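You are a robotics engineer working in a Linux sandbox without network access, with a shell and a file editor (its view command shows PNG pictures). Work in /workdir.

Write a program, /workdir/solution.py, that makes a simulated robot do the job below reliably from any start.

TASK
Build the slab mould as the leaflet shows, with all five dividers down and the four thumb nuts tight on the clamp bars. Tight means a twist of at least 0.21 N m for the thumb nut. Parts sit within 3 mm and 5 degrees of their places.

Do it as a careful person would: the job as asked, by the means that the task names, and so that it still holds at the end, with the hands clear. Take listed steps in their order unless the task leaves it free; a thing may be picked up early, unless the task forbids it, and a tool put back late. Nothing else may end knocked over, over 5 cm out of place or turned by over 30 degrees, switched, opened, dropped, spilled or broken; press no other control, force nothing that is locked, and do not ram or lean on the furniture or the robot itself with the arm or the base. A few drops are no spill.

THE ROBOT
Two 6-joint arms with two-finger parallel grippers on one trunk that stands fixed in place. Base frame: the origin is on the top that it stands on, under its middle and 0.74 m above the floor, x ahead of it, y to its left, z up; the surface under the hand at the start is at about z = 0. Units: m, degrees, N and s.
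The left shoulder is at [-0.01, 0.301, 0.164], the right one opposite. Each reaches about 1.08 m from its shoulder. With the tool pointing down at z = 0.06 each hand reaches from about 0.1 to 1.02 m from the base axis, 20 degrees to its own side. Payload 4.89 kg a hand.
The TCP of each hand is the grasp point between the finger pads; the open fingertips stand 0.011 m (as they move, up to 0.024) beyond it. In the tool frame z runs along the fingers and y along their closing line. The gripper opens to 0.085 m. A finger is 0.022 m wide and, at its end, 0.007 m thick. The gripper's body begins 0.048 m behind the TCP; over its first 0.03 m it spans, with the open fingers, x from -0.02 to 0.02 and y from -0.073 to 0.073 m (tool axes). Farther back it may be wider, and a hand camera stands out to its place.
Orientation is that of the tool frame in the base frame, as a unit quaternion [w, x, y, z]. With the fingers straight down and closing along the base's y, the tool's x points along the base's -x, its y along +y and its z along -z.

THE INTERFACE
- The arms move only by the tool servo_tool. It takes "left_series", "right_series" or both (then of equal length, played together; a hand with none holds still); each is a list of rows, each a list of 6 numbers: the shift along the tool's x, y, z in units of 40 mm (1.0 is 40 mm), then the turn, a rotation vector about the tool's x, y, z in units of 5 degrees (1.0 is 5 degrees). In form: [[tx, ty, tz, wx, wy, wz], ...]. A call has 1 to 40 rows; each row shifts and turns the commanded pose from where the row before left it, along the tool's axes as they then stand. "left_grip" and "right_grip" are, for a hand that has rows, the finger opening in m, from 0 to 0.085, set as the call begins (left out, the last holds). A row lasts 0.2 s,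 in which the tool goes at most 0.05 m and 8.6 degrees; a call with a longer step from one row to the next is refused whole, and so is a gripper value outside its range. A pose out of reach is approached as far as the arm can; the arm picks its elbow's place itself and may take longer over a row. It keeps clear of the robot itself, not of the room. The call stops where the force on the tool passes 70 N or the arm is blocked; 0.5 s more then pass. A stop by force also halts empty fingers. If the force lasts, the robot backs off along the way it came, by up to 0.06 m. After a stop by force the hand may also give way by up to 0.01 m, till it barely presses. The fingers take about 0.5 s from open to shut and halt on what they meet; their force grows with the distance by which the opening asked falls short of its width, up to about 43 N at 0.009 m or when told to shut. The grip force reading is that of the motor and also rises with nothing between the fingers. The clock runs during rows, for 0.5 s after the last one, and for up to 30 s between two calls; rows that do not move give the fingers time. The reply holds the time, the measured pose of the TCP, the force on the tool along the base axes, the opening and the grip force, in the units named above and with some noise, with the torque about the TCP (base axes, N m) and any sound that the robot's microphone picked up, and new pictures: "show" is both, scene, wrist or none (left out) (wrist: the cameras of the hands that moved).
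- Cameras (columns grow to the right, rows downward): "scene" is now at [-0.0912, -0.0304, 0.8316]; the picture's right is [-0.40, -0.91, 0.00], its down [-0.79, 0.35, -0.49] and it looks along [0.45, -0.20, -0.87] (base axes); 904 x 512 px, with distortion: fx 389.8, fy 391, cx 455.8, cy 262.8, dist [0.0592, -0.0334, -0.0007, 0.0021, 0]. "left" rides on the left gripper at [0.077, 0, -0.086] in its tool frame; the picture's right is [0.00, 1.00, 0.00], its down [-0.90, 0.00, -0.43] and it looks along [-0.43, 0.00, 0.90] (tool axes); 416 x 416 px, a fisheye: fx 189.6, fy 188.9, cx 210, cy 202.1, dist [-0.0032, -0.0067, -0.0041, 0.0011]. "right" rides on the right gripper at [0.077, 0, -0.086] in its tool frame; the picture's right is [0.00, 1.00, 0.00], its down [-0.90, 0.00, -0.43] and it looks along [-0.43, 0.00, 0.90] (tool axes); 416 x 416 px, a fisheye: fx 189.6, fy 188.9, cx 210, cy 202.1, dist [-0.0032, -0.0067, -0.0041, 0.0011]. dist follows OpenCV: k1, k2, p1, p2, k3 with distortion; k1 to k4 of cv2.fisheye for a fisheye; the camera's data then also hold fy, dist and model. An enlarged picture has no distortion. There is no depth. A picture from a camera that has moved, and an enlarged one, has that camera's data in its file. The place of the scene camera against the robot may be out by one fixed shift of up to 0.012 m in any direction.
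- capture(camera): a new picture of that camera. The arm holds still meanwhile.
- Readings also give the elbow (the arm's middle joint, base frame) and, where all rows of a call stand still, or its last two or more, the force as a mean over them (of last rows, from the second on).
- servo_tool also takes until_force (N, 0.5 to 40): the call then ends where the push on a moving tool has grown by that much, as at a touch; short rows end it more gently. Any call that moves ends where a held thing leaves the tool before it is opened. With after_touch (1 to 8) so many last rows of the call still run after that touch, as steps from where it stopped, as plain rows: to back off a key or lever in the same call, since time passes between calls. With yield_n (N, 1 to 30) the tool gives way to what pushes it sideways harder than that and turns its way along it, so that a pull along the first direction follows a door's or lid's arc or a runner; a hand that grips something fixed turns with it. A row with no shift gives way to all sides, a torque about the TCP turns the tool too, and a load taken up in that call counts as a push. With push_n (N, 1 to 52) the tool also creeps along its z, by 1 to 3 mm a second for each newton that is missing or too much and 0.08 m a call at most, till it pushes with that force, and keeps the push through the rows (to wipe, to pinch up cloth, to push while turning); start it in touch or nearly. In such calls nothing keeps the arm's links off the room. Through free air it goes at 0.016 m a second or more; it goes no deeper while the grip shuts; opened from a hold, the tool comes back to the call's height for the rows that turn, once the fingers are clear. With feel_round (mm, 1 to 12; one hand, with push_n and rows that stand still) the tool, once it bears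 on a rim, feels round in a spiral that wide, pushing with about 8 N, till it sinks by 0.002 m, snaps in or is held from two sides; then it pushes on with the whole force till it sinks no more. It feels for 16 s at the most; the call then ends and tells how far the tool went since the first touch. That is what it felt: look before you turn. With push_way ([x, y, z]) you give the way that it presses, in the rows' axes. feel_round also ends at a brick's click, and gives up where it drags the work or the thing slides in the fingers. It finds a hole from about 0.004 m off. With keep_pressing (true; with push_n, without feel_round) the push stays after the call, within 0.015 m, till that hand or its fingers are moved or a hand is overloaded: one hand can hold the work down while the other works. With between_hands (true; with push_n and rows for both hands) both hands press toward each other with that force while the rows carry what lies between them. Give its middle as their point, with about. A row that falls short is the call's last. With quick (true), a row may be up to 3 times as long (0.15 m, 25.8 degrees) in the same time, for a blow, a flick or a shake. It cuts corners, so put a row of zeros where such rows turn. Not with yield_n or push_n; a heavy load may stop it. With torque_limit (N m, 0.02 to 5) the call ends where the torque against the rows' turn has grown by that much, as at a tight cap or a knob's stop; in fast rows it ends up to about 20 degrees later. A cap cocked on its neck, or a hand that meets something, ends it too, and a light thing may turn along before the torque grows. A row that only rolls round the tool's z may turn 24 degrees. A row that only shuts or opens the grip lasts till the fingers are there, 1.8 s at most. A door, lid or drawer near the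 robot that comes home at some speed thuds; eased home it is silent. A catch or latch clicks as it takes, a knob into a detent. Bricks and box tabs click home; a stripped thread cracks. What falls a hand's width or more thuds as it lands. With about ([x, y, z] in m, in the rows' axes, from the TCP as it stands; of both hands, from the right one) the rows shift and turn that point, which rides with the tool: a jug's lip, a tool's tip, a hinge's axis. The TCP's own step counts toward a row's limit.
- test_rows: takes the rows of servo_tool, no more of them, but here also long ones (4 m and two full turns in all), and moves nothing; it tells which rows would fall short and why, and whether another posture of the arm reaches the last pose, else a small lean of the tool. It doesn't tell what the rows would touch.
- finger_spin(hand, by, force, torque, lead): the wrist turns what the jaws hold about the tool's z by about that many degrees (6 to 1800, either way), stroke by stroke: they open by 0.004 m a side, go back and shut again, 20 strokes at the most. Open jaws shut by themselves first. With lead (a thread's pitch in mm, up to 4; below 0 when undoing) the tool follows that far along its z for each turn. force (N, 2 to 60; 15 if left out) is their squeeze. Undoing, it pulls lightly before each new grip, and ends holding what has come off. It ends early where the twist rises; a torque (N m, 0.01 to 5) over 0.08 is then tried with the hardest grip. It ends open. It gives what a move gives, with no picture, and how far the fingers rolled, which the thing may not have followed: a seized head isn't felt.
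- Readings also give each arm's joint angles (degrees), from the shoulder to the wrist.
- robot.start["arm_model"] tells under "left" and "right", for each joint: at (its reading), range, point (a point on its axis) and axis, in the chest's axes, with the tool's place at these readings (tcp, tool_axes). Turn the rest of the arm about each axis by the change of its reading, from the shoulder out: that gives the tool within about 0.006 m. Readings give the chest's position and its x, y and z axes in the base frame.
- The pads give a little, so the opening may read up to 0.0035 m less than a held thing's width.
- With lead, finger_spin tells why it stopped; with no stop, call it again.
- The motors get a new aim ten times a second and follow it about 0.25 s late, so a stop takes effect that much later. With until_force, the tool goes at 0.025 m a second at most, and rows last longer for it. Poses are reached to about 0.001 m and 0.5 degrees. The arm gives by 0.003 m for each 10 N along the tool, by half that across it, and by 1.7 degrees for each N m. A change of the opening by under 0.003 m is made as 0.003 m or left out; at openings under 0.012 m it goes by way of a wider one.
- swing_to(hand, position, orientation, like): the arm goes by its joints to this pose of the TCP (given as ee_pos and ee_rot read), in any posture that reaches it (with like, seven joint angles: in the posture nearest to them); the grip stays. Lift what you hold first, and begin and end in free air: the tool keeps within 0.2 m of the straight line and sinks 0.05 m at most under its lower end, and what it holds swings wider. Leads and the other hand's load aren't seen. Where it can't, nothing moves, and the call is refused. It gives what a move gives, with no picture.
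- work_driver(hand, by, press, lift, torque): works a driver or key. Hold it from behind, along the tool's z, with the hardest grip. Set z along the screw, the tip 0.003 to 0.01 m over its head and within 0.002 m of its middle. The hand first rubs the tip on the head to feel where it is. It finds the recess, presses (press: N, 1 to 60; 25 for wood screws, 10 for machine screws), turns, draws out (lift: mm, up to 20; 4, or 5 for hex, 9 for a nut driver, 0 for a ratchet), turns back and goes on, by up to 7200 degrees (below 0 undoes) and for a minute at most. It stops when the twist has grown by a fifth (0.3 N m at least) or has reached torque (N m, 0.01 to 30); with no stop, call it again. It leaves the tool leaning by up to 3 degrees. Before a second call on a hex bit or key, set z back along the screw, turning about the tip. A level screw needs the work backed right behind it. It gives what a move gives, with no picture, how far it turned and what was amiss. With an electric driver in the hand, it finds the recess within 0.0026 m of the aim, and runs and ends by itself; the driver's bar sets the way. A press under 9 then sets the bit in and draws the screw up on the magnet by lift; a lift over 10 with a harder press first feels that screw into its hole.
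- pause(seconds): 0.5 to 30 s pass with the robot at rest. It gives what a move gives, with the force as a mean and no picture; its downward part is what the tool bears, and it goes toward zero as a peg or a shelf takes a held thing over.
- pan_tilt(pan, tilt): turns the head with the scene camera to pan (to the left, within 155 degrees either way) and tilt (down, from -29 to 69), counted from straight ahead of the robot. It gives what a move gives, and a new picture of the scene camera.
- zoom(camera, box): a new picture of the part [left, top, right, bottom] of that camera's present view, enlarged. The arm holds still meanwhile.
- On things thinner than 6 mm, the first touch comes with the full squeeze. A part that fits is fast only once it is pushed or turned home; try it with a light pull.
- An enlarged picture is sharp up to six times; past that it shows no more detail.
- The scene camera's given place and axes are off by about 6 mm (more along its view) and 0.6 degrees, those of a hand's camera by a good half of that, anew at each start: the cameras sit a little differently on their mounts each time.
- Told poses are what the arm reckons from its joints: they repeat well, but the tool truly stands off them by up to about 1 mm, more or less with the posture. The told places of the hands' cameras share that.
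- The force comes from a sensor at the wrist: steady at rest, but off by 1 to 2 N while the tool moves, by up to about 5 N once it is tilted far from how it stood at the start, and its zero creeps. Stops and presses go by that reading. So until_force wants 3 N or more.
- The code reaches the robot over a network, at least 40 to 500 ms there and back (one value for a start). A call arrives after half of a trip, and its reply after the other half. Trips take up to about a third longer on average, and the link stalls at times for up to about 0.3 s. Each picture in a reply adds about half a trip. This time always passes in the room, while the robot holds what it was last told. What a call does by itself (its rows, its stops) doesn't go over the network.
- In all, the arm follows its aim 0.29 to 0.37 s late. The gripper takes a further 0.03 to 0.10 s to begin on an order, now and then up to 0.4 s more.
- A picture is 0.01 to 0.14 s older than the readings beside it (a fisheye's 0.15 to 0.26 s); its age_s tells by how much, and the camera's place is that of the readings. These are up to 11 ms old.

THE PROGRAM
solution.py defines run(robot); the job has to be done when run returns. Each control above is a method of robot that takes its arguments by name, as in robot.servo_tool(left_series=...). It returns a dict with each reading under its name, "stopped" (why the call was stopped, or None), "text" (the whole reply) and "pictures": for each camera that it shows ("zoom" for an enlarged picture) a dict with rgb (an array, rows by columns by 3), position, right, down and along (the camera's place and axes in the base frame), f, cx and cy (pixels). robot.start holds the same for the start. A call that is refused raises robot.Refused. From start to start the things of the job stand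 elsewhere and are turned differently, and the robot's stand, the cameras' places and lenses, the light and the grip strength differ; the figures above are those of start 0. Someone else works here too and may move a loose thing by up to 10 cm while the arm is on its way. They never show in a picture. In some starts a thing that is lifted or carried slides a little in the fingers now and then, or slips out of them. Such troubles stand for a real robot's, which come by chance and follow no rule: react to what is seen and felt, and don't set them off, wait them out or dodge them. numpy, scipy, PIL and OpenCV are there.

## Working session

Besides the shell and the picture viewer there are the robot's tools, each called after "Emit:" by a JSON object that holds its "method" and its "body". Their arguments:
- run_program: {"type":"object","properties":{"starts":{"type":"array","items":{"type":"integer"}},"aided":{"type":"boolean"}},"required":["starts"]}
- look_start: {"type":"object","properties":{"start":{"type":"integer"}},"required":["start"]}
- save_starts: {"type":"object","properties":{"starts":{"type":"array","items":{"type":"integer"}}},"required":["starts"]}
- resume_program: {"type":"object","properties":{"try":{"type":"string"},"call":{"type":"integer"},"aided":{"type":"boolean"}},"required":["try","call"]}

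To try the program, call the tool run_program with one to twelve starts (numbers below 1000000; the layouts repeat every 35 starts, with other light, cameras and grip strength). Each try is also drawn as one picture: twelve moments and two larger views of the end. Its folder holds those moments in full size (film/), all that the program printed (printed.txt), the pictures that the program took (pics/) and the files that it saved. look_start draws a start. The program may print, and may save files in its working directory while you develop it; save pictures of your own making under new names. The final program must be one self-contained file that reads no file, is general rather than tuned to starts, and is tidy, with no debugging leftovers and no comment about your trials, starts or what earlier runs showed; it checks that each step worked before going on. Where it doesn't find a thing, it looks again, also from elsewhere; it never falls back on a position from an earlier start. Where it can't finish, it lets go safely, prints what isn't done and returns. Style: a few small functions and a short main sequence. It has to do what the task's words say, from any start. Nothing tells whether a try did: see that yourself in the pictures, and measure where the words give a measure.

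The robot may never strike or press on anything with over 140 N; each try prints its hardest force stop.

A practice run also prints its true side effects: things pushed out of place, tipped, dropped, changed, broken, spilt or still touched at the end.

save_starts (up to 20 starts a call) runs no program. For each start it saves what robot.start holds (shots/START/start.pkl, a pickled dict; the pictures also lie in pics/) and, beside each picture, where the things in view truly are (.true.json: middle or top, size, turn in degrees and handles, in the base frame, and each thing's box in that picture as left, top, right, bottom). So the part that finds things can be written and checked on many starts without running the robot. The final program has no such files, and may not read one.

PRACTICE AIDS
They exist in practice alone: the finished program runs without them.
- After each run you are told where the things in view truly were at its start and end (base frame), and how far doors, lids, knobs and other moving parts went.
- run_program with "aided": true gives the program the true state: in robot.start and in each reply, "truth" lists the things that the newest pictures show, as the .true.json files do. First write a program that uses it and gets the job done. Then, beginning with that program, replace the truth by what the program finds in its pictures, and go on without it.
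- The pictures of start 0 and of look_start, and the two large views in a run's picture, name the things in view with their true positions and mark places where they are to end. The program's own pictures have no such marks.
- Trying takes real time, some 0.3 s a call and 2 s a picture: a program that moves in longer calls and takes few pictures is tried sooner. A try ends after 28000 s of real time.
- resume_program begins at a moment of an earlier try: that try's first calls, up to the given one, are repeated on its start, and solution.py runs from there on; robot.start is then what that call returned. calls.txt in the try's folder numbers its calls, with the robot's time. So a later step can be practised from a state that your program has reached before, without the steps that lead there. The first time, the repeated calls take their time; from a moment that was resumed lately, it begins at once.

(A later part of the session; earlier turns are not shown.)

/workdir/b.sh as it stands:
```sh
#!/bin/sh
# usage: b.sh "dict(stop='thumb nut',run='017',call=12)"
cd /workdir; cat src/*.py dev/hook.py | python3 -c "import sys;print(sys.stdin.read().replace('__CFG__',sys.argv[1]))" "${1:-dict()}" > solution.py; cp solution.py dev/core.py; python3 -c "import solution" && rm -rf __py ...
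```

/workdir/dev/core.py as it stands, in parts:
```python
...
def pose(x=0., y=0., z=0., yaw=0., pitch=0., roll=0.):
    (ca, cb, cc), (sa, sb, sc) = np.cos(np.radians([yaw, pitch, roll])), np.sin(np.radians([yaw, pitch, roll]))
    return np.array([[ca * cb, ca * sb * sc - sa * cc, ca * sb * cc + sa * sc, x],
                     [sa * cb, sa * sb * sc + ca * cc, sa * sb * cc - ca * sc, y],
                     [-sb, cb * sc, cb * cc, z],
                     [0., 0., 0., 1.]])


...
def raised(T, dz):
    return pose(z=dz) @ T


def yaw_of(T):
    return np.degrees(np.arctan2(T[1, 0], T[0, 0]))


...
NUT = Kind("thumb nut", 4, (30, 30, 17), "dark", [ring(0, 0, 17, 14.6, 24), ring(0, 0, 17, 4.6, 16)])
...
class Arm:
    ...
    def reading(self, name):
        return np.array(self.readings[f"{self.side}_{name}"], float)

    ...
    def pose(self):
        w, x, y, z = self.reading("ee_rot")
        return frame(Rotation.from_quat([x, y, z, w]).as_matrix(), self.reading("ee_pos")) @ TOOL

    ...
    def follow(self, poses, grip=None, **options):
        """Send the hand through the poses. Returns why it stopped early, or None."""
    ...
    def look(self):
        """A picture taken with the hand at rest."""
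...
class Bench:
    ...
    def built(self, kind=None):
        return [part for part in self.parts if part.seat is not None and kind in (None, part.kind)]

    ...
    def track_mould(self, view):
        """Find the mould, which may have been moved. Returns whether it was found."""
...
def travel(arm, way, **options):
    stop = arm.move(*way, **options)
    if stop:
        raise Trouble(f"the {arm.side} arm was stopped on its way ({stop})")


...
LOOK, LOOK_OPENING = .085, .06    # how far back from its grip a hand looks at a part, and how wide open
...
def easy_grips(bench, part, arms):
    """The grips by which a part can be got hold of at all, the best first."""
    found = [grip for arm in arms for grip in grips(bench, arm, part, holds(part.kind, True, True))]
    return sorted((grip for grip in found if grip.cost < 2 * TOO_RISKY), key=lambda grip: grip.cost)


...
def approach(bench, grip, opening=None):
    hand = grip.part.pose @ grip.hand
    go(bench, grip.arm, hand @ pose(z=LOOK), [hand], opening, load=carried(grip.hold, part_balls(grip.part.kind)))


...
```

```bash
cd /workdir; ls -l --time-style=full-iso runs/042_start96 | cut -c24-; uptime; cd dev; cat > x21.py <<'E'
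def next_step(bench):
    for part in bench.built(NUT):
        grip=easy_grips(bench,part,bench.arms)[0];arm=grip.arm
        approach(bench,grip,LOOK_OPENING);bench.track_mould(arm.look())
        hand=part.pose@grip.hand
        travel(arm,[hand@pose(z=.04)],grip=.044,rest=1);travel(arm,[hand],until_force=8)
        arm.grip(0);M=[]
        for i in range(16):
            arm.follow([arm.aim@pose(yaw=0 if i<2 else .5 if i<10 else 2)]);M.append('%.1f:%.2f'%(yaw_of(inv(hand)@arm.pose),arm.reading('moment')[2]))
        print('LOOSEN',*M)
        arm.grip(.044)
        travel(arm,[raised(arm.aim,.085)])
    return None
E
cd ..; ./b.sh "dict(run='041_start96',call=617,code='x21.py')"
```

```text
t   14821 1970-01-01 00:00:00.000000000 +0000 calls.txt
t   20867 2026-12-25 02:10:39.989783700 +0000 ck.pkl
t    4096 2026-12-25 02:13:27.497789822 +0000 film
t 1546568 1970-01-01 00:00:00.000000000 +0000 film.png
t    4388 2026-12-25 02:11:32.689785626 +0000 o.txt
t    4096 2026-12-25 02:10:42.480808824 +0000 pics
t       0 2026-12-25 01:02:23.331612413 +0000 printed.txt
t 1340361 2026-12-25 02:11:32.689785626 +0000 rec.pkl
t  116659 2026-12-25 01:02:23.017217091 +0000 solution.py
 02:14:07 up 17:27,  0 users,  load average: 0.00, 0.01, 0.00
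```

```bash
cd /workdir; ls; wc -l src/*.py; cat b.sh; cat x21.py 2>/dev/null || cat dev/x21.py
```

```text
b.sh
dev
pics
runs
shots
solution.py
src
src_bak1
src_bak2
src_bak3
src_bak4
start0
   170 src/10_parts.py
   112 src/15_body.py
   170 src/20_fit.py
   159 src/25_find.py
   167 src/27_fallen.py
   102 src/30_arm.py
   169 src/35_bench.py
   221 src/40_plan.py
    98 src/45_look.py
   459 src/50_job.py
   172 src/55_recover.py
   104 src/60_main.py
  2103 total
#!/bin/sh
# usage: b.sh "dict(stop='thumb nut',run='017',call=12)"
cd /workdir; cat src/*.py dev/hook.py | python3 -c "import sys;print(sys.stdin.read().replace('__CFG__',sys.argv[1]))" "${1:-dict()}" > solution.py; cp solution.py dev/core.py; python3 -c "import solution" && rm -rf __pycache__
def next_step(bench):
    for part in bench.built(NUT):
        grip=easy_grips(bench,part,bench.arms)[0];arm=grip.arm
        approach(bench,grip,LOOK_OPENING);bench.track_mould(arm.look())
        hand=part.pose@grip.hand
        travel(arm,[hand@pose(z=.04)],grip=.044,rest=1);travel(arm,[hand],until_force=8)
        arm.grip(0);M=[]
        for i in range(16):
            arm.follow([arm.aim@pose(yaw=0 if i<2 else .5 if i<10 else 2)]);M.append('%.1f:%.2f'%(yaw_of(inv(hand)@arm.pose),arm.reading('moment')[2]))
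        print('LOOSEN',*M)
        arm.grip(.044)
        travel(arm,[raised(arm.aim,.085)])
    return None
```

```bash
cd /workdir; cat src/10_parts.py src/15_body.py src/20_fit.py
```

```text
"""Build the slab mould: side boards, end boards, dividers, clamp bars, thumb nuts.

Lengths are in metres and angles in degrees. A pose is a 4 x 4 matrix in the robot's base frame. A part's own
frame lies in the middle of its underside, x along it and z up. A hand's frame is its tool frame turned so that
z points up when the fingers point down; its camera then sits on the -x side.
"""
import itertools
from collections import defaultdict, namedtuple
from contextlib import suppress
from functools import cached_property

import cv2
import numpy as np
from numpy.linalg import inv, norm
from scipy.ndimage import distance_transform_edt
from scipy.optimize import linear_sum_assignment
from scipy.spatial.transform import Rotation

MM = 1e-3


# ---------------------------------------------------------------- poses

def pose(x=0., y=0., z=0., yaw=0., pitch=0., roll=0.):
    (ca, cb, cc), (sa, sb, sc) = np.cos(np.radians([yaw, pitch, roll])), np.sin(np.radians([yaw, pitch, roll]))
    return np.array([[ca * cb, ca * sb * sc - sa * cc, ca * sb * cc + sa * sc, x],
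                     [sa * cb, sa * sb * sc + ca * cc, sa * sb * cc - ca * sc, y],
                     [-sb, cb * sc, cb * cc, z],
                     [0., 0., 0., 1.]])


def frame(axes, origin):
    T = np.eye(4)
    T[:3, :3], T[:3, 3] = axes, origin
    return T


def apply(T, points):
    return np.asarray(points) @ T[:3, :3].T + T[:3, 3]


def raised(T, dz):
    return pose(z=dz) @ T


def yaw_of(T):
    return np.degrees(np.arctan2(T[1, 0], T[0, 0]))


def tilt_of(T):
    return np.degrees(np.arccos(np.clip(T[2, 2], -1, 1)))


def wrap(angle, period=360):
    return (angle + period / 2) % period - period / 2


def gap(A, B):
    """Distance and angle between two poses."""
    return norm(A[:3, 3] - B[:3, 3]), np.degrees(Rotation.from_matrix(A[:3, :3].T @ B[:3, :3]).magnitude())


# ---------------------------------------------------------------- the parts

def strokes(corners, step=7, closed=True):
    """A polygon (mm) cut into short strokes of five points each (m)."""
    corners, out = np.array(corners, float), []
    for a, b in zip(corners, np.roll(corners, -1, 0) if closed else corners[1:]):
        n = max(1, round(norm(b - a) / step))
        out += [a + (b - a) * ((i + np.linspace(.2, .8, 5)) / n)[:, None] for i in range(n)]
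    return np.array(out) * MM


def ring(x, y, z, radius, count=12):
    turn = (np.arange(count)[:, None] + np.linspace(.2, .8, 5)) * 2 * np.pi / count
    return np.stack([x + radius * np.cos(turn), y + radius * np.sin(turn), z + 0 * turn], -1) * MM


def top_face(length, width, z, grooves=()):
    """Outline of a top face with grooves (x, width, depth) in its +y side."""
    x, y = length / 2, width / 2
    corners = [(x, -y, z), (-x, -y, z), (-x, 0, z), (-x, y, z)]
    for at, wide, deep in grooves:
        a, b = at - wide / 2, at + wide / 2
        corners += [(a, y, z), (a, y - deep, z), (b, y - deep, z), (b, y, z)]
    return strokes(corners + [(x, y, z), (x, 0, z)])


def inner_face(length, width, grooves):
    """The edges of a board's grooves and of its foot, on its +y side."""
    y, walls = width / 2, [at + s * wide / 2 for at, wide, _ in grooves for s in (-1, 1)]
    return np.concatenate([strokes([(x, y, 0), (x, y, 50)], 10, False) for x in walls]
                          + [strokes([(-length / 2, y, 0), (length / 2, y, 0)], 14, False)])


def divider_top(length, slots=()):
    """The upper edge of a divider, whose corners are chamfered."""
    stops = [2 - length / 2, *(x + side for x in slots for side in (-4.3, 4.3)), length / 2 - 2]
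    return ([strokes([(a, y, 44), (b, y, 44)], closed=False) for a, b in zip(stops[::2], stops[1::2]) for y in (-1.5, 1.5)]
            + [strokes([(x, -1.5, 42), (x, 1.5, 42)], 1.5, closed=False) for x in (-length / 2, length / 2)])


class Kind:
    """A kind of part: how many there are, their size, their tint and the edges by which they are known."""

    def __init__(self, name, count, size, tint, edges, foot=0):
        self.name, self.count, self.tint, self.edges = name, count, tint, np.concatenate(edges)
        self.size, self.foot = np.array(size) * MM, foot * MM
        self.length, self.width, self.height = self.size
        self.standing = self

    def box(self, T):
        return T @ pose(z=self.height / 2), self.size / 2


class Fallen(Kind):
    """A kind of part as it lies when it has fallen over. step is the pose in its frame that a quarter turn makes level,
    and righted the kind that it then is."""

    def __init__(self, righted, size, step):
        super().__init__(righted.name, 0, size / MM, righted.tint, [righted.edges])
        self.righted, self.step, self.standing = righted, step, righted.standing


SIDE_GROOVES = [(-123, 13.6, 4.8), (-58.5, 4.6, 3.8), (0, 4.6, 3.8), (58.5, 4.6, 3.8), (123, 13.6, 4.8)]
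END_GROOVES = [(-28, 4.6, 3.8), (28, 4.6, 3.8)]
BASE = Kind("base", 1, (300, 232, 16), "pale", [top_face(299.3, 231.3, 16)])
SIDE = Kind("side board", 2, (286, 26, 50), "wood",
            [top_face(286, 26, 50, SIDE_GROOVES), ring(-123, -2, 50, 4.8), ring(123, -2, 50, 4.8)])
END = Kind("end board", 2, (176, 12, 50), "wood", [top_face(176, 12, 50, END_GROOVES)])
LONG = Kind("long divider", 2, (240, 3, 44), "pale", divider_top(240, (-58.5, 0, 58.5)), foot=6)
CROSS = Kind("cross divider", 3, (174, 3, 44), "blue", divider_top(174), foot=6)
BAR = Kind("clamp bar", 2, (226, 24, 12), "brown", [top_face(226, 24, 12), ring(-99, 0, 12, 4.8), ring(99, 0, 12, 4.8)])
NUT = Kind("thumb nut", 4, (30, 30, 17), "dark", [ring(0, 0, 17, 14.6, 24), ring(0, 0, 17, 4.6, 16)])
ORDER = (SIDE, END, LONG, CROSS, BAR, NUT)
GUIDES = {END: SIDE, LONG: END, CROSS: SIDE}    # the boards in whose grooves a part runs
MARKS = {SIDE: np.r_[SIDE.edges, inner_face(286, 26, SIDE_GROOVES)], END: np.r_[END.edges, inner_face(176, 12, END_GROOVES)]}

LYING = {kind: Fallen(kind, kind.size[[0, 2, 1]], pose(0, -kind.height / 2, kind.width / 2, roll=-90)) for kind in ORDER[:-1]}
KNOB = .011    # the height of the middle of a nut's knob
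NUT_ON_SIDE = Fallen(NUT, NUT.size[::-1], pose(-KNOB, 0, .015, pitch=90))
NUT_ON_HEAD = Fallen(NUT_ON_SIDE, NUT.size, pose(-.015, 0, NUT.height - KNOB, pitch=90))
SLOTS = {LONG: [(x, 0, .033) for x in (-.0585, 0, .0585)], CROSS: [(x, 0, .011) for x in (-.028, .028)]}
STUD_TOP, RIM = .092, .066
LEAD, TWIST = 1.25, .3    # the studs' pitch in mm, and the N m to which the nuts are tightened
STUDS = np.array([(x, y, 0.) for x in (-.123, .123) for y in (-.099, .099)])
STUD_TIPS = np.concatenate([ring(x / MM, y / MM, STUD_TOP / MM, 3.4, 8) for x, y, _ in STUDS])
SEATS = {SIDE: [pose(0, -.097, .016), pose(0, .097, .016, 180)],
         END: [pose(-.123, 0, .016, -90), pose(.123, 0, .016, 90)],
         LONG: [pose(0, y, .016) for y in (-.028, .028)],
         CROSS: [pose(x, 0, .016, 90) for x in (0, -.0585, .0585)],
         BAR: [pose(x, 0, RIM, 90) for x in (-.123, .123)],
         NUT: [pose(x, y, .078) for x, y, _ in STUDS]}


class Part:
    def __init__(self, kind, T):
        self.kind, self.pose = kind, T
        self.slot = None    # which of its kind's seats it has taken
        self.seat = None    # its pose on the base, once it is built in

    @property
    def box(self):
        return self.kind.box(self.pose)

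    def marks(self, view):
        """The edges by which a picture shows the part: with a board's grooves, if they face the camera."""
        return MARKS[self.kind] if self.kind in MARKS and (inv(self.pose) @ view.camera)[1, 3] > .05 else self.kind.edges


# ---------------------------------------------------------------- the robot's body as balls

TIP = 25 * MM    # how far nearly shut fingers reach below the hand's origin
PAD = 9.4 * MM    # half the width of a finger's pad
EYE = np.array([-.077, 0, .086])    # the camera in the hand's frame
NO_LOAD = np.empty((0, 4))
POLE = np.array([(0, 0, .04, .052)] + [(-.22 * max(0, z - .1), 0, z, .032) for z in np.arange(.09, .7, .04)]
                + [(-.1, 0, .82, .1)])


def shortening(opening):
    """How much less far the fingers reach when they are open."""
    return .012 * (opening / .085) ** 2.5


def hand_balls(opening):
    """Balls (x, y, z, radius) that fill the gripper, in the hand's frame; the last two are its camera."""
    w, up = opening / 2 / MM, shortening(opening) / MM
    finger = [(x, w + 3.5, up - 20.5, 4.5) for x in (-7, 0, 7)]
    finger += [(x, w + 6.5, up + z, 7.5) for x in (-5, 5) for z in (-12, 0, 12)]
    finger += [(x, y, z, 13) for x in (-6, 6) for y, z in ((w + 20, up + 27), (w / 2 + 36, 50), (w / 5 + 49, 71))]
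    finger += [(x, w * .7 + 7, 40, 14) for x in (-9, 9)]
    rest = [(0, 0, 76, 36), (0, 0, 110, 46), (0, 0, 150, 46), (0, 0, 195, 48), (0, 0, 242, 58),
            (-83, 0, 104, 22), (-55, 0, 125, 22)]
    return np.array([(x, s * y, z, r) for s in (-1, 1) for x, y, z, r in finger] + rest) * MM


def part_balls(kind, margin=.005):
    """Balls that fill a part and a margin round it, in its own frame."""
    r = max(kind.width / 2, .008)
    xs = np.linspace(-1, 1, 1 + int(kind.length / .032) * 2) * (kind.length / 2 - r)
    zs = (.008, kind.height - .008) if kind.height > .02 else (kind.height / 2,)
    return np.array([(x, 0, z, r + margin) for x in xs for z in zs])


def carried(T, balls):
    """Balls of a moving frame at each of its poses."""
    T = np.asarray(T)
    centres = balls[:, :3] @ np.swapaxes(T[..., :3, :3], -1, -2) + T[..., None, :3, 3]
    return np.concatenate([centres, balls[:, 3:] + 0 * centres[..., :1]], -1)


def ball_overlap(a, b):
    """How deep two sets of balls cut into each other, for each pose."""
    square = (a[..., None, :3] ** 2).sum(-1) + (b[..., None, :, :3] ** 2).sum(-1)
    apart = np.sqrt(abs(square - 2 * a[..., :3] @ np.swapaxes(b[..., :3], -1, -2)))
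    return (a[..., None, 3] + b[..., None, :, 3] - apart).max((-1, -2))


def box_overlap(balls, boxes):
    """How deep balls cut into boxes (pose, half size), for each pose."""
    deepest = np.full(len(balls), -1.)
    low, high = (balls[..., :3] - balls[..., 3:]).min(0), (balls[..., :3] + balls[..., 3:]).max(0)
    for T, half in boxes:
        extent = abs(T[:3, :3]) @ half + .05
        near = balls[:, ((low < T[:3, 3] + extent) & (high > T[:3, 3] - extent)).all(1)]
        out = abs((near[..., :3] - T[:3, 3]) @ T[:3, :3]) - half
        apart = np.sqrt((np.maximum(out, 0) ** 2).sum(-1)) + np.minimum(out.max(-1), 0)
        deepest = np.maximum(deepest, (near[..., 3] - apart).max(-1, initial=-1))
    return deepest


class Linkage:
    """Where an arm's links are for given poses of its hand, with the elbow up."""

    def __init__(self, shoulder):
        self.shoulder, self.sign = shoulder, -np.sign(shoulder[1])
        self.column = np.array([(*shoulder - [0, 0, drop], .086) for drop in (0, .05, .1, .15)])

    def heading(self, hands):
        wrist = hands[..., :3, 3] + .242 * hands[..., :3, 2] - self.shoulder
        aside = np.arcsin(np.minimum(1, .127 / norm(wrist[..., :2], axis=-1)))
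        return np.degrees(np.arctan2(wrist[..., 1], wrist[..., 0]) - self.sign * aside)

    def twist(self, hands):
        """How far the hand is turned against the arm."""
        return wrap(np.degrees(np.arctan2(hands[..., 1, 0], hands[..., 0, 0])) - self.heading(hands))

    def links(self, hands):
        """Balls of the wrist, of the forearm and of the upper arm, and how far each pose is out of range."""
        turn = np.radians(self.heading(hands))
        ahead = np.stack([np.cos(turn), np.sin(turn), 0 * turn], 1)
        aside = self.sign * np.cross([0, 0, 1], ahead)
        wrist = hands[:, :3, 3] + .242 * hands[:, :3, 2]
        pin = self.sign * np.cross(aside, hands[:, :3, 2])
        pin /= norm(pin, axis=1)[:, None] + 1e-9
        corner = wrist - .1 * pin
        end = corner - .127 * aside
        span = norm(end - self.shoulder, axis=1)
        rise = (np.arctan2(end[:, 2] - self.shoulder[2], ((end - self.shoulder) * ahead).sum(1))
                + np.arccos(np.clip((.425 ** 2 + span ** 2 - .392 ** 2) / (.85 * span), -1, 1)))
        upper = ahead * np.cos(rise)[:, None] + np.outer(np.sin(rise), [0, 0, 1])
        elbow, top = self.shoulder + .425 * upper, self.shoulder + .137 * aside
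        roll = np.degrees(np.arccos(np.clip((pin * hands[:, :3, 0]).sum(1), -1, 1)))
        excess = np.max([span - .808, .125 - span, .165 - norm((wrist - self.shoulder)[:, :2], axis=1),
                         (roll - 168) * 2 * MM], 0)
        groups = ([(wrist - .05 * pin, .05), (corner, .058), (corner - .045 * aside, .058), (end + .04 * aside, .058)],
                  [(end + (elbow - end) * s, .062 + .015 * s) for s in np.linspace(0, 1, 7)],
                  [(top + upper * s, .088) for s in (0, .03, .06, .1, .15, .22, .32, .425)])
        return *[np.stack([np.c_[c, r + 0 * span] for c, r in group], 1) for group in groups], excess

    def balls(self, hands, opening, load=NO_LOAD):
        """The balls of load, hand and arm at each pose, and how far the arm there is in its own way."""
        hands = np.asarray(hands)
        wrist, forearm, upper, excess = self.links(hands)
        outer = np.concatenate([carried(hands, np.r_[load, hand_balls(opening)]), wrist], 1)
        every = np.concatenate([outer, forearm, upper], 1)
        every[:, -8:-6, 3] += 3 * MM    # the shoulder passes low over the table
        return every, np.max([excess, ball_overlap(outer, upper) + .008, ball_overlap(outer, self.column) + .008,
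                              ball_overlap(every, POLE) + .005], 0)


# ---------------------------------------------------------------- fitting edges in a picture

def camera_pose(picture):
    axes = np.array([picture["right"], picture["down"], picture["along"]]).T
    return frame(Rotation.from_matrix(axes).as_matrix(), picture["position"])


def hidden(eye, points, boxes):
    """Which points lie behind one of the boxes (pose, half size), seen from the eye."""
    out = np.zeros(len(points), bool)
    for T, half in boxes:
        start, half = apply(inv(T), eye), half - .4 * MM
        way = apply(inv(T), points) - start + 1e-12
        a, b = (-half - start) / way, (half - start) / way
        enter, leave = np.minimum(a, b).max(1), np.maximum(a, b).min(1)
        out |= (enter < leave) & (enter < 1) & (leave > 0)
    return out


class View:
    """A picture of a hand camera, with the pose of the hand and the balls of the robot that may block it."""

    def __init__(self, picture, arm):
        self.lens, self.arm, self.rgb = picture, arm, picture["rgb"]
        self.hand = frame((camera_pose(picture) @ inv(arm.bracket))[:3, :3], arm.pose[:3, 3])
        self.told = self.hand @ arm.bracket
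        self.body = np.concatenate([arm.body(), arm.other.body(), POLE[:3]])
        self.image = cv2.GaussianBlur(255 * (self.rgb.astype(np.float32) / 255 + .02) ** .7, (0, 0), .6)

    @property
    def camera(self):
        return self.told @ self.arm.mount

    @cached_property
    def clear(self):
        """The pixels that show something other than the robot."""
        lens, size = self.lens, self.rgb.shape[1::-1]
        u, v = np.meshgrid(*[np.arange(1.5, n, 4) for n in size])
        x, y = (u - lens["cx"]) / lens["f"], (v - lens["cy"]) / lens.get("fy", lens["f"])
        r = np.hypot(x, y) + 1e-9
        off = r if lens.get("model") == "fisheye" else np.arctan(r)
        rays = np.stack([x / r * np.sin(off), y / r * np.sin(off), np.cos(off)], -1)
        balls = carried(inv(self.told), self.body)
        balls = balls[norm(balls[:, :3], axis=1) > balls[:, 3] + .03]
        blocked = (rays @ balls[:, :3].T > np.sqrt((balls[:, :3] ** 2).sum(1) - balls[:, 3] ** 2)).any(-1)
        return np.pad(cv2.resize(np.float32(blocked | (off > 1.05)), size)[2:-2, 2:-2] < .3, 2)

    @cached_property
    def tints(self):
        """For each tint, how strongly each pixel shows it, with the grey table as the measure."""
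        colour = np.log(cv2.GaussianBlur(self.rgb.astype(np.float32), (0, 0), .7) + 10)
        table = self.from_above(colour, pose(.38, self.told[1, 3]), .01, 32).reshape(-1, 3)
        table = table[table[:, 1] >= np.nanpercentile(table[:, 1], 15)]
        table = table[np.argsort(table[:, 0] - table[:, 2])[len(table) // 10:len(table) * 4 // 10 + 1]]
        red, light, blue = np.moveaxis(colour - table.mean(0), -1, 0)
        warm = red - blue
        return {"pale": 3 * light - 3 * np.minimum(abs(warm - .18), .6),
                "white": (3 * light + 1) * (abs(warm - .18) < .33),
                "wood": np.clip(5 * warm - .8, 0, 1) * np.clip(2.5 + 3 * light, .8, 4),
                "brown": np.clip(7 * (red - light), 0, 2.2) * np.clip(3 * light + 4.5, 0, 1),
                "blue": np.clip(-5 * warm - .3, 0, 1) * np.clip(3 + 2 * light, 1, 4),
                "dark": -2.5 * light - 4 * np.maximum(abs(warm - .15) - .4, 0),
                "coloured": np.float32((abs(warm - .03) > .33) & (light > -1.1))}

    def pixels(self, points):
        """Pixels of points in the camera's frame."""
        lens, (x, y, z) = self.lens, np.moveaxis(points, -1, 0)
        if lens.get("model") == "fisheye":
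            r = np.hypot(x, y) + 1e-12
            t = np.arctan2(r, z)
            scale = np.where(t < 1.1, t * np.polyval([*lens["dist"][::-1], 1], t * t), 9) / r
        else:
            scale = 1 / np.maximum(z, 1e-3)
        return np.stack([lens["f"] * x * scale + lens["cx"], lens.get("fy", lens["f"]) * y * scale + lens["cy"]], -1)

    def project(self, points):
        return self.pixels(apply(inv(self.camera), points))

    def sample(self, image, points):
        """The image's values where it shows the points; NaN where those are out of sight."""
        u, v = np.clip(np.round(self.project(points)), 0, np.array(self.rgb.shape[1::-1]) - 1).astype(int).T
        return np.where(self.clear[v, u], image[v, u], np.nan)

    def sees(self, points, boxes=()):
        return (self.sample(self.clear, points) == 1) & ~hidden(self.camera[:3, 3], points, boxes)

    def from_above(self, image, T, cell, count):
        """The image laid on the x-y plane of T, count cells to each side; NaN where that is out of sight."""
        x, y = np.meshgrid(*[np.arange(-count, count + 1) * cell] * 2)
        uv = np.float32(self.project(apply(T, np.stack([x, y, 0 * x], -1))))
        plan = cv2.remap(image, uv, None, cv2.INTER_LINEAR)
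        plan[cv2.remap(np.uint8(self.clear), uv, None, cv2.INTER_NEAREST) == 0] = np.nan
        return plan

    def contrast(self, uv, reach):
        """Normals of strokes (pixels), steps across them and the colour change at each step."""
        along = uv[:, -1] - uv[:, 0]
        normal = along[:, ::-1] * [1, -1] / (norm(along, axis=1)[:, None] + 1e-9)
        steps = np.arange(-np.ceil(reach) - 1, np.ceil(reach) + 1.1, .5)
        grid = (uv[:, :, None] + normal[:, None, None] * steps[:, None]).astype(np.float32)
        colour = cv2.remap(self.image, grid.reshape(-1, len(steps), 2), None, cv2.INTER_CUBIC,
                           borderMode=cv2.BORDER_REPLICATE).reshape(len(uv), 5, len(steps), 3).mean(1)
        return normal, steps[1:-1], norm(colour[:, 2:] - colour[:, :-2], axis=2)

    def nearest_edges(self, uv, reach):
        """For strokes (pixels): the edge point that lies across each, its normal, and whether there is one."""
        normal, steps, change = self.contrast(uv, reach)
        a, b, c = change[:, :-2], change[:, 1:-1], change[:, 2:]
        worth = (b >= a) * (b > c) * (b > 4) * np.sqrt(b) * np.exp(-1.5 * (steps[1:-1] / reach) ** 2)
        best = np.arange(len(uv)), worth.argmax(1)
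        a, b, c = a[best], b[best], c[best]
        shift = steps[1:-1][best[1]] + .25 * np.clip((a - c) / (a - 2 * b + c - 1e-6), -2, 2)
        return uv[:, 2] + normal * shift[:, None], normal, worth[best] > 0


def refine(looks, spread, reaches, start=None):
    """Robust least squares on edges. A look is a view with a function from the unknowns to strokes in its camera's
    frame. Returns the unknowns and, for each stroke, whether it ends up on an edge."""
    spread = np.array(spread, float)
    x = np.zeros(len(spread)) if start is None else start / spread
    for reach in reaches:
        found = [view.nearest_edges(view.pixels(model(x * spread)), reach) for view, model in looks]
        there = np.concatenate([f[2] for f in found])

        def misses(at):
            return np.concatenate([((view.pixels(model(at * spread)[:, 2]) - point) * normal).sum(1)
                                   for (view, model), (point, normal, _) in zip(looks, found)])
        miss = misses(x)
        slope = np.array([(misses(x + e * 1e-3) - miss) * 1e3 for e in np.eye(len(x))]).T
        there &= abs(slope).max(1) < 1e3
        step, scale = np.zeros(len(x)), max(.5, reach / 3)
        for _ in range(6):
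            weight = there / (1 + ((miss + slope @ step) / scale) ** 2) / scale ** 2
            step = -np.linalg.solve(slope.T @ (slope * weight[:, None]) + np.eye(len(x)), slope.T @ (weight * miss) + x)
        x = x + step
    return x * spread, there & (abs(miss + slope @ step) < 1.2)


def sweep(view, model, spans):
    """Try a grid of the unknowns within their spans and return the point with the most edge under the strokes."""
    uv = view.pixels(model(np.zeros(len(spans))))
    flow = np.array([(view.pixels(model(e * 1e-3)[:, 2]) - uv[:, 2]) * 1e3 for e in np.diag(spans)])
    keep = abs(flow).max((0, 2)) < 1e3
    uv, flow = uv[keep], flow[:, keep]
    normal, steps, change = view.contrast(uv, min(70, norm(flow, axis=2).sum(0).max()))
    flow = (flow * normal).sum(2)
    counts = np.clip(np.ceil(np.percentile(abs(flow), 98, axis=1) / 1.2), 0, 18).astype(int)
    grid = np.array(list(itertools.product(*[np.arange(-n, n + 1) / max(n, 1) for n in counts])), np.float32)
    worth = cv2.blur(change / (change + 25), (3, 1))
    index = np.clip((grid @ flow.astype(np.float32) - np.float32(steps[0])) * 2 + .5, 0, len(steps) - 1).astype(int)
    score = worth[np.arange(len(uv)), index].sum(1) - .3 * (grid ** 2).sum(1)
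    return grid[score.argmax()] * spans


def fit(views, edges, T, spread, boxes=(), search=None, reaches=(6, 4, 2, 2)):
    """Pose near T that lays the edges on the pictures, and the share of them that is borne out. spread says how far
    each of x, y, z, yaw, pitch and roll may be out; search gives spans to be tried through first."""
    names, looks = list(spread), []
    for view in views:
        shown = edges[view.sees(apply(T, edges[:, 2]), boxes)]
        if len(shown) >= 6:
            looks.append((view, lambda x, shown=shown, start=inv(view.camera) @ T:
                          apply(start @ pose(**dict(zip(names, x))), shown)))
    if not looks:
        return T, 0.
    start = sweep(*looks[0], np.array([search.get(name, 0.) for name in names])) if search else None
    x, good = refine(looks, list(spread.values()), (3, 2, 2) if search else reaches, start)
    return T @ pose(**dict(zip(names, x))), good.mean()
```

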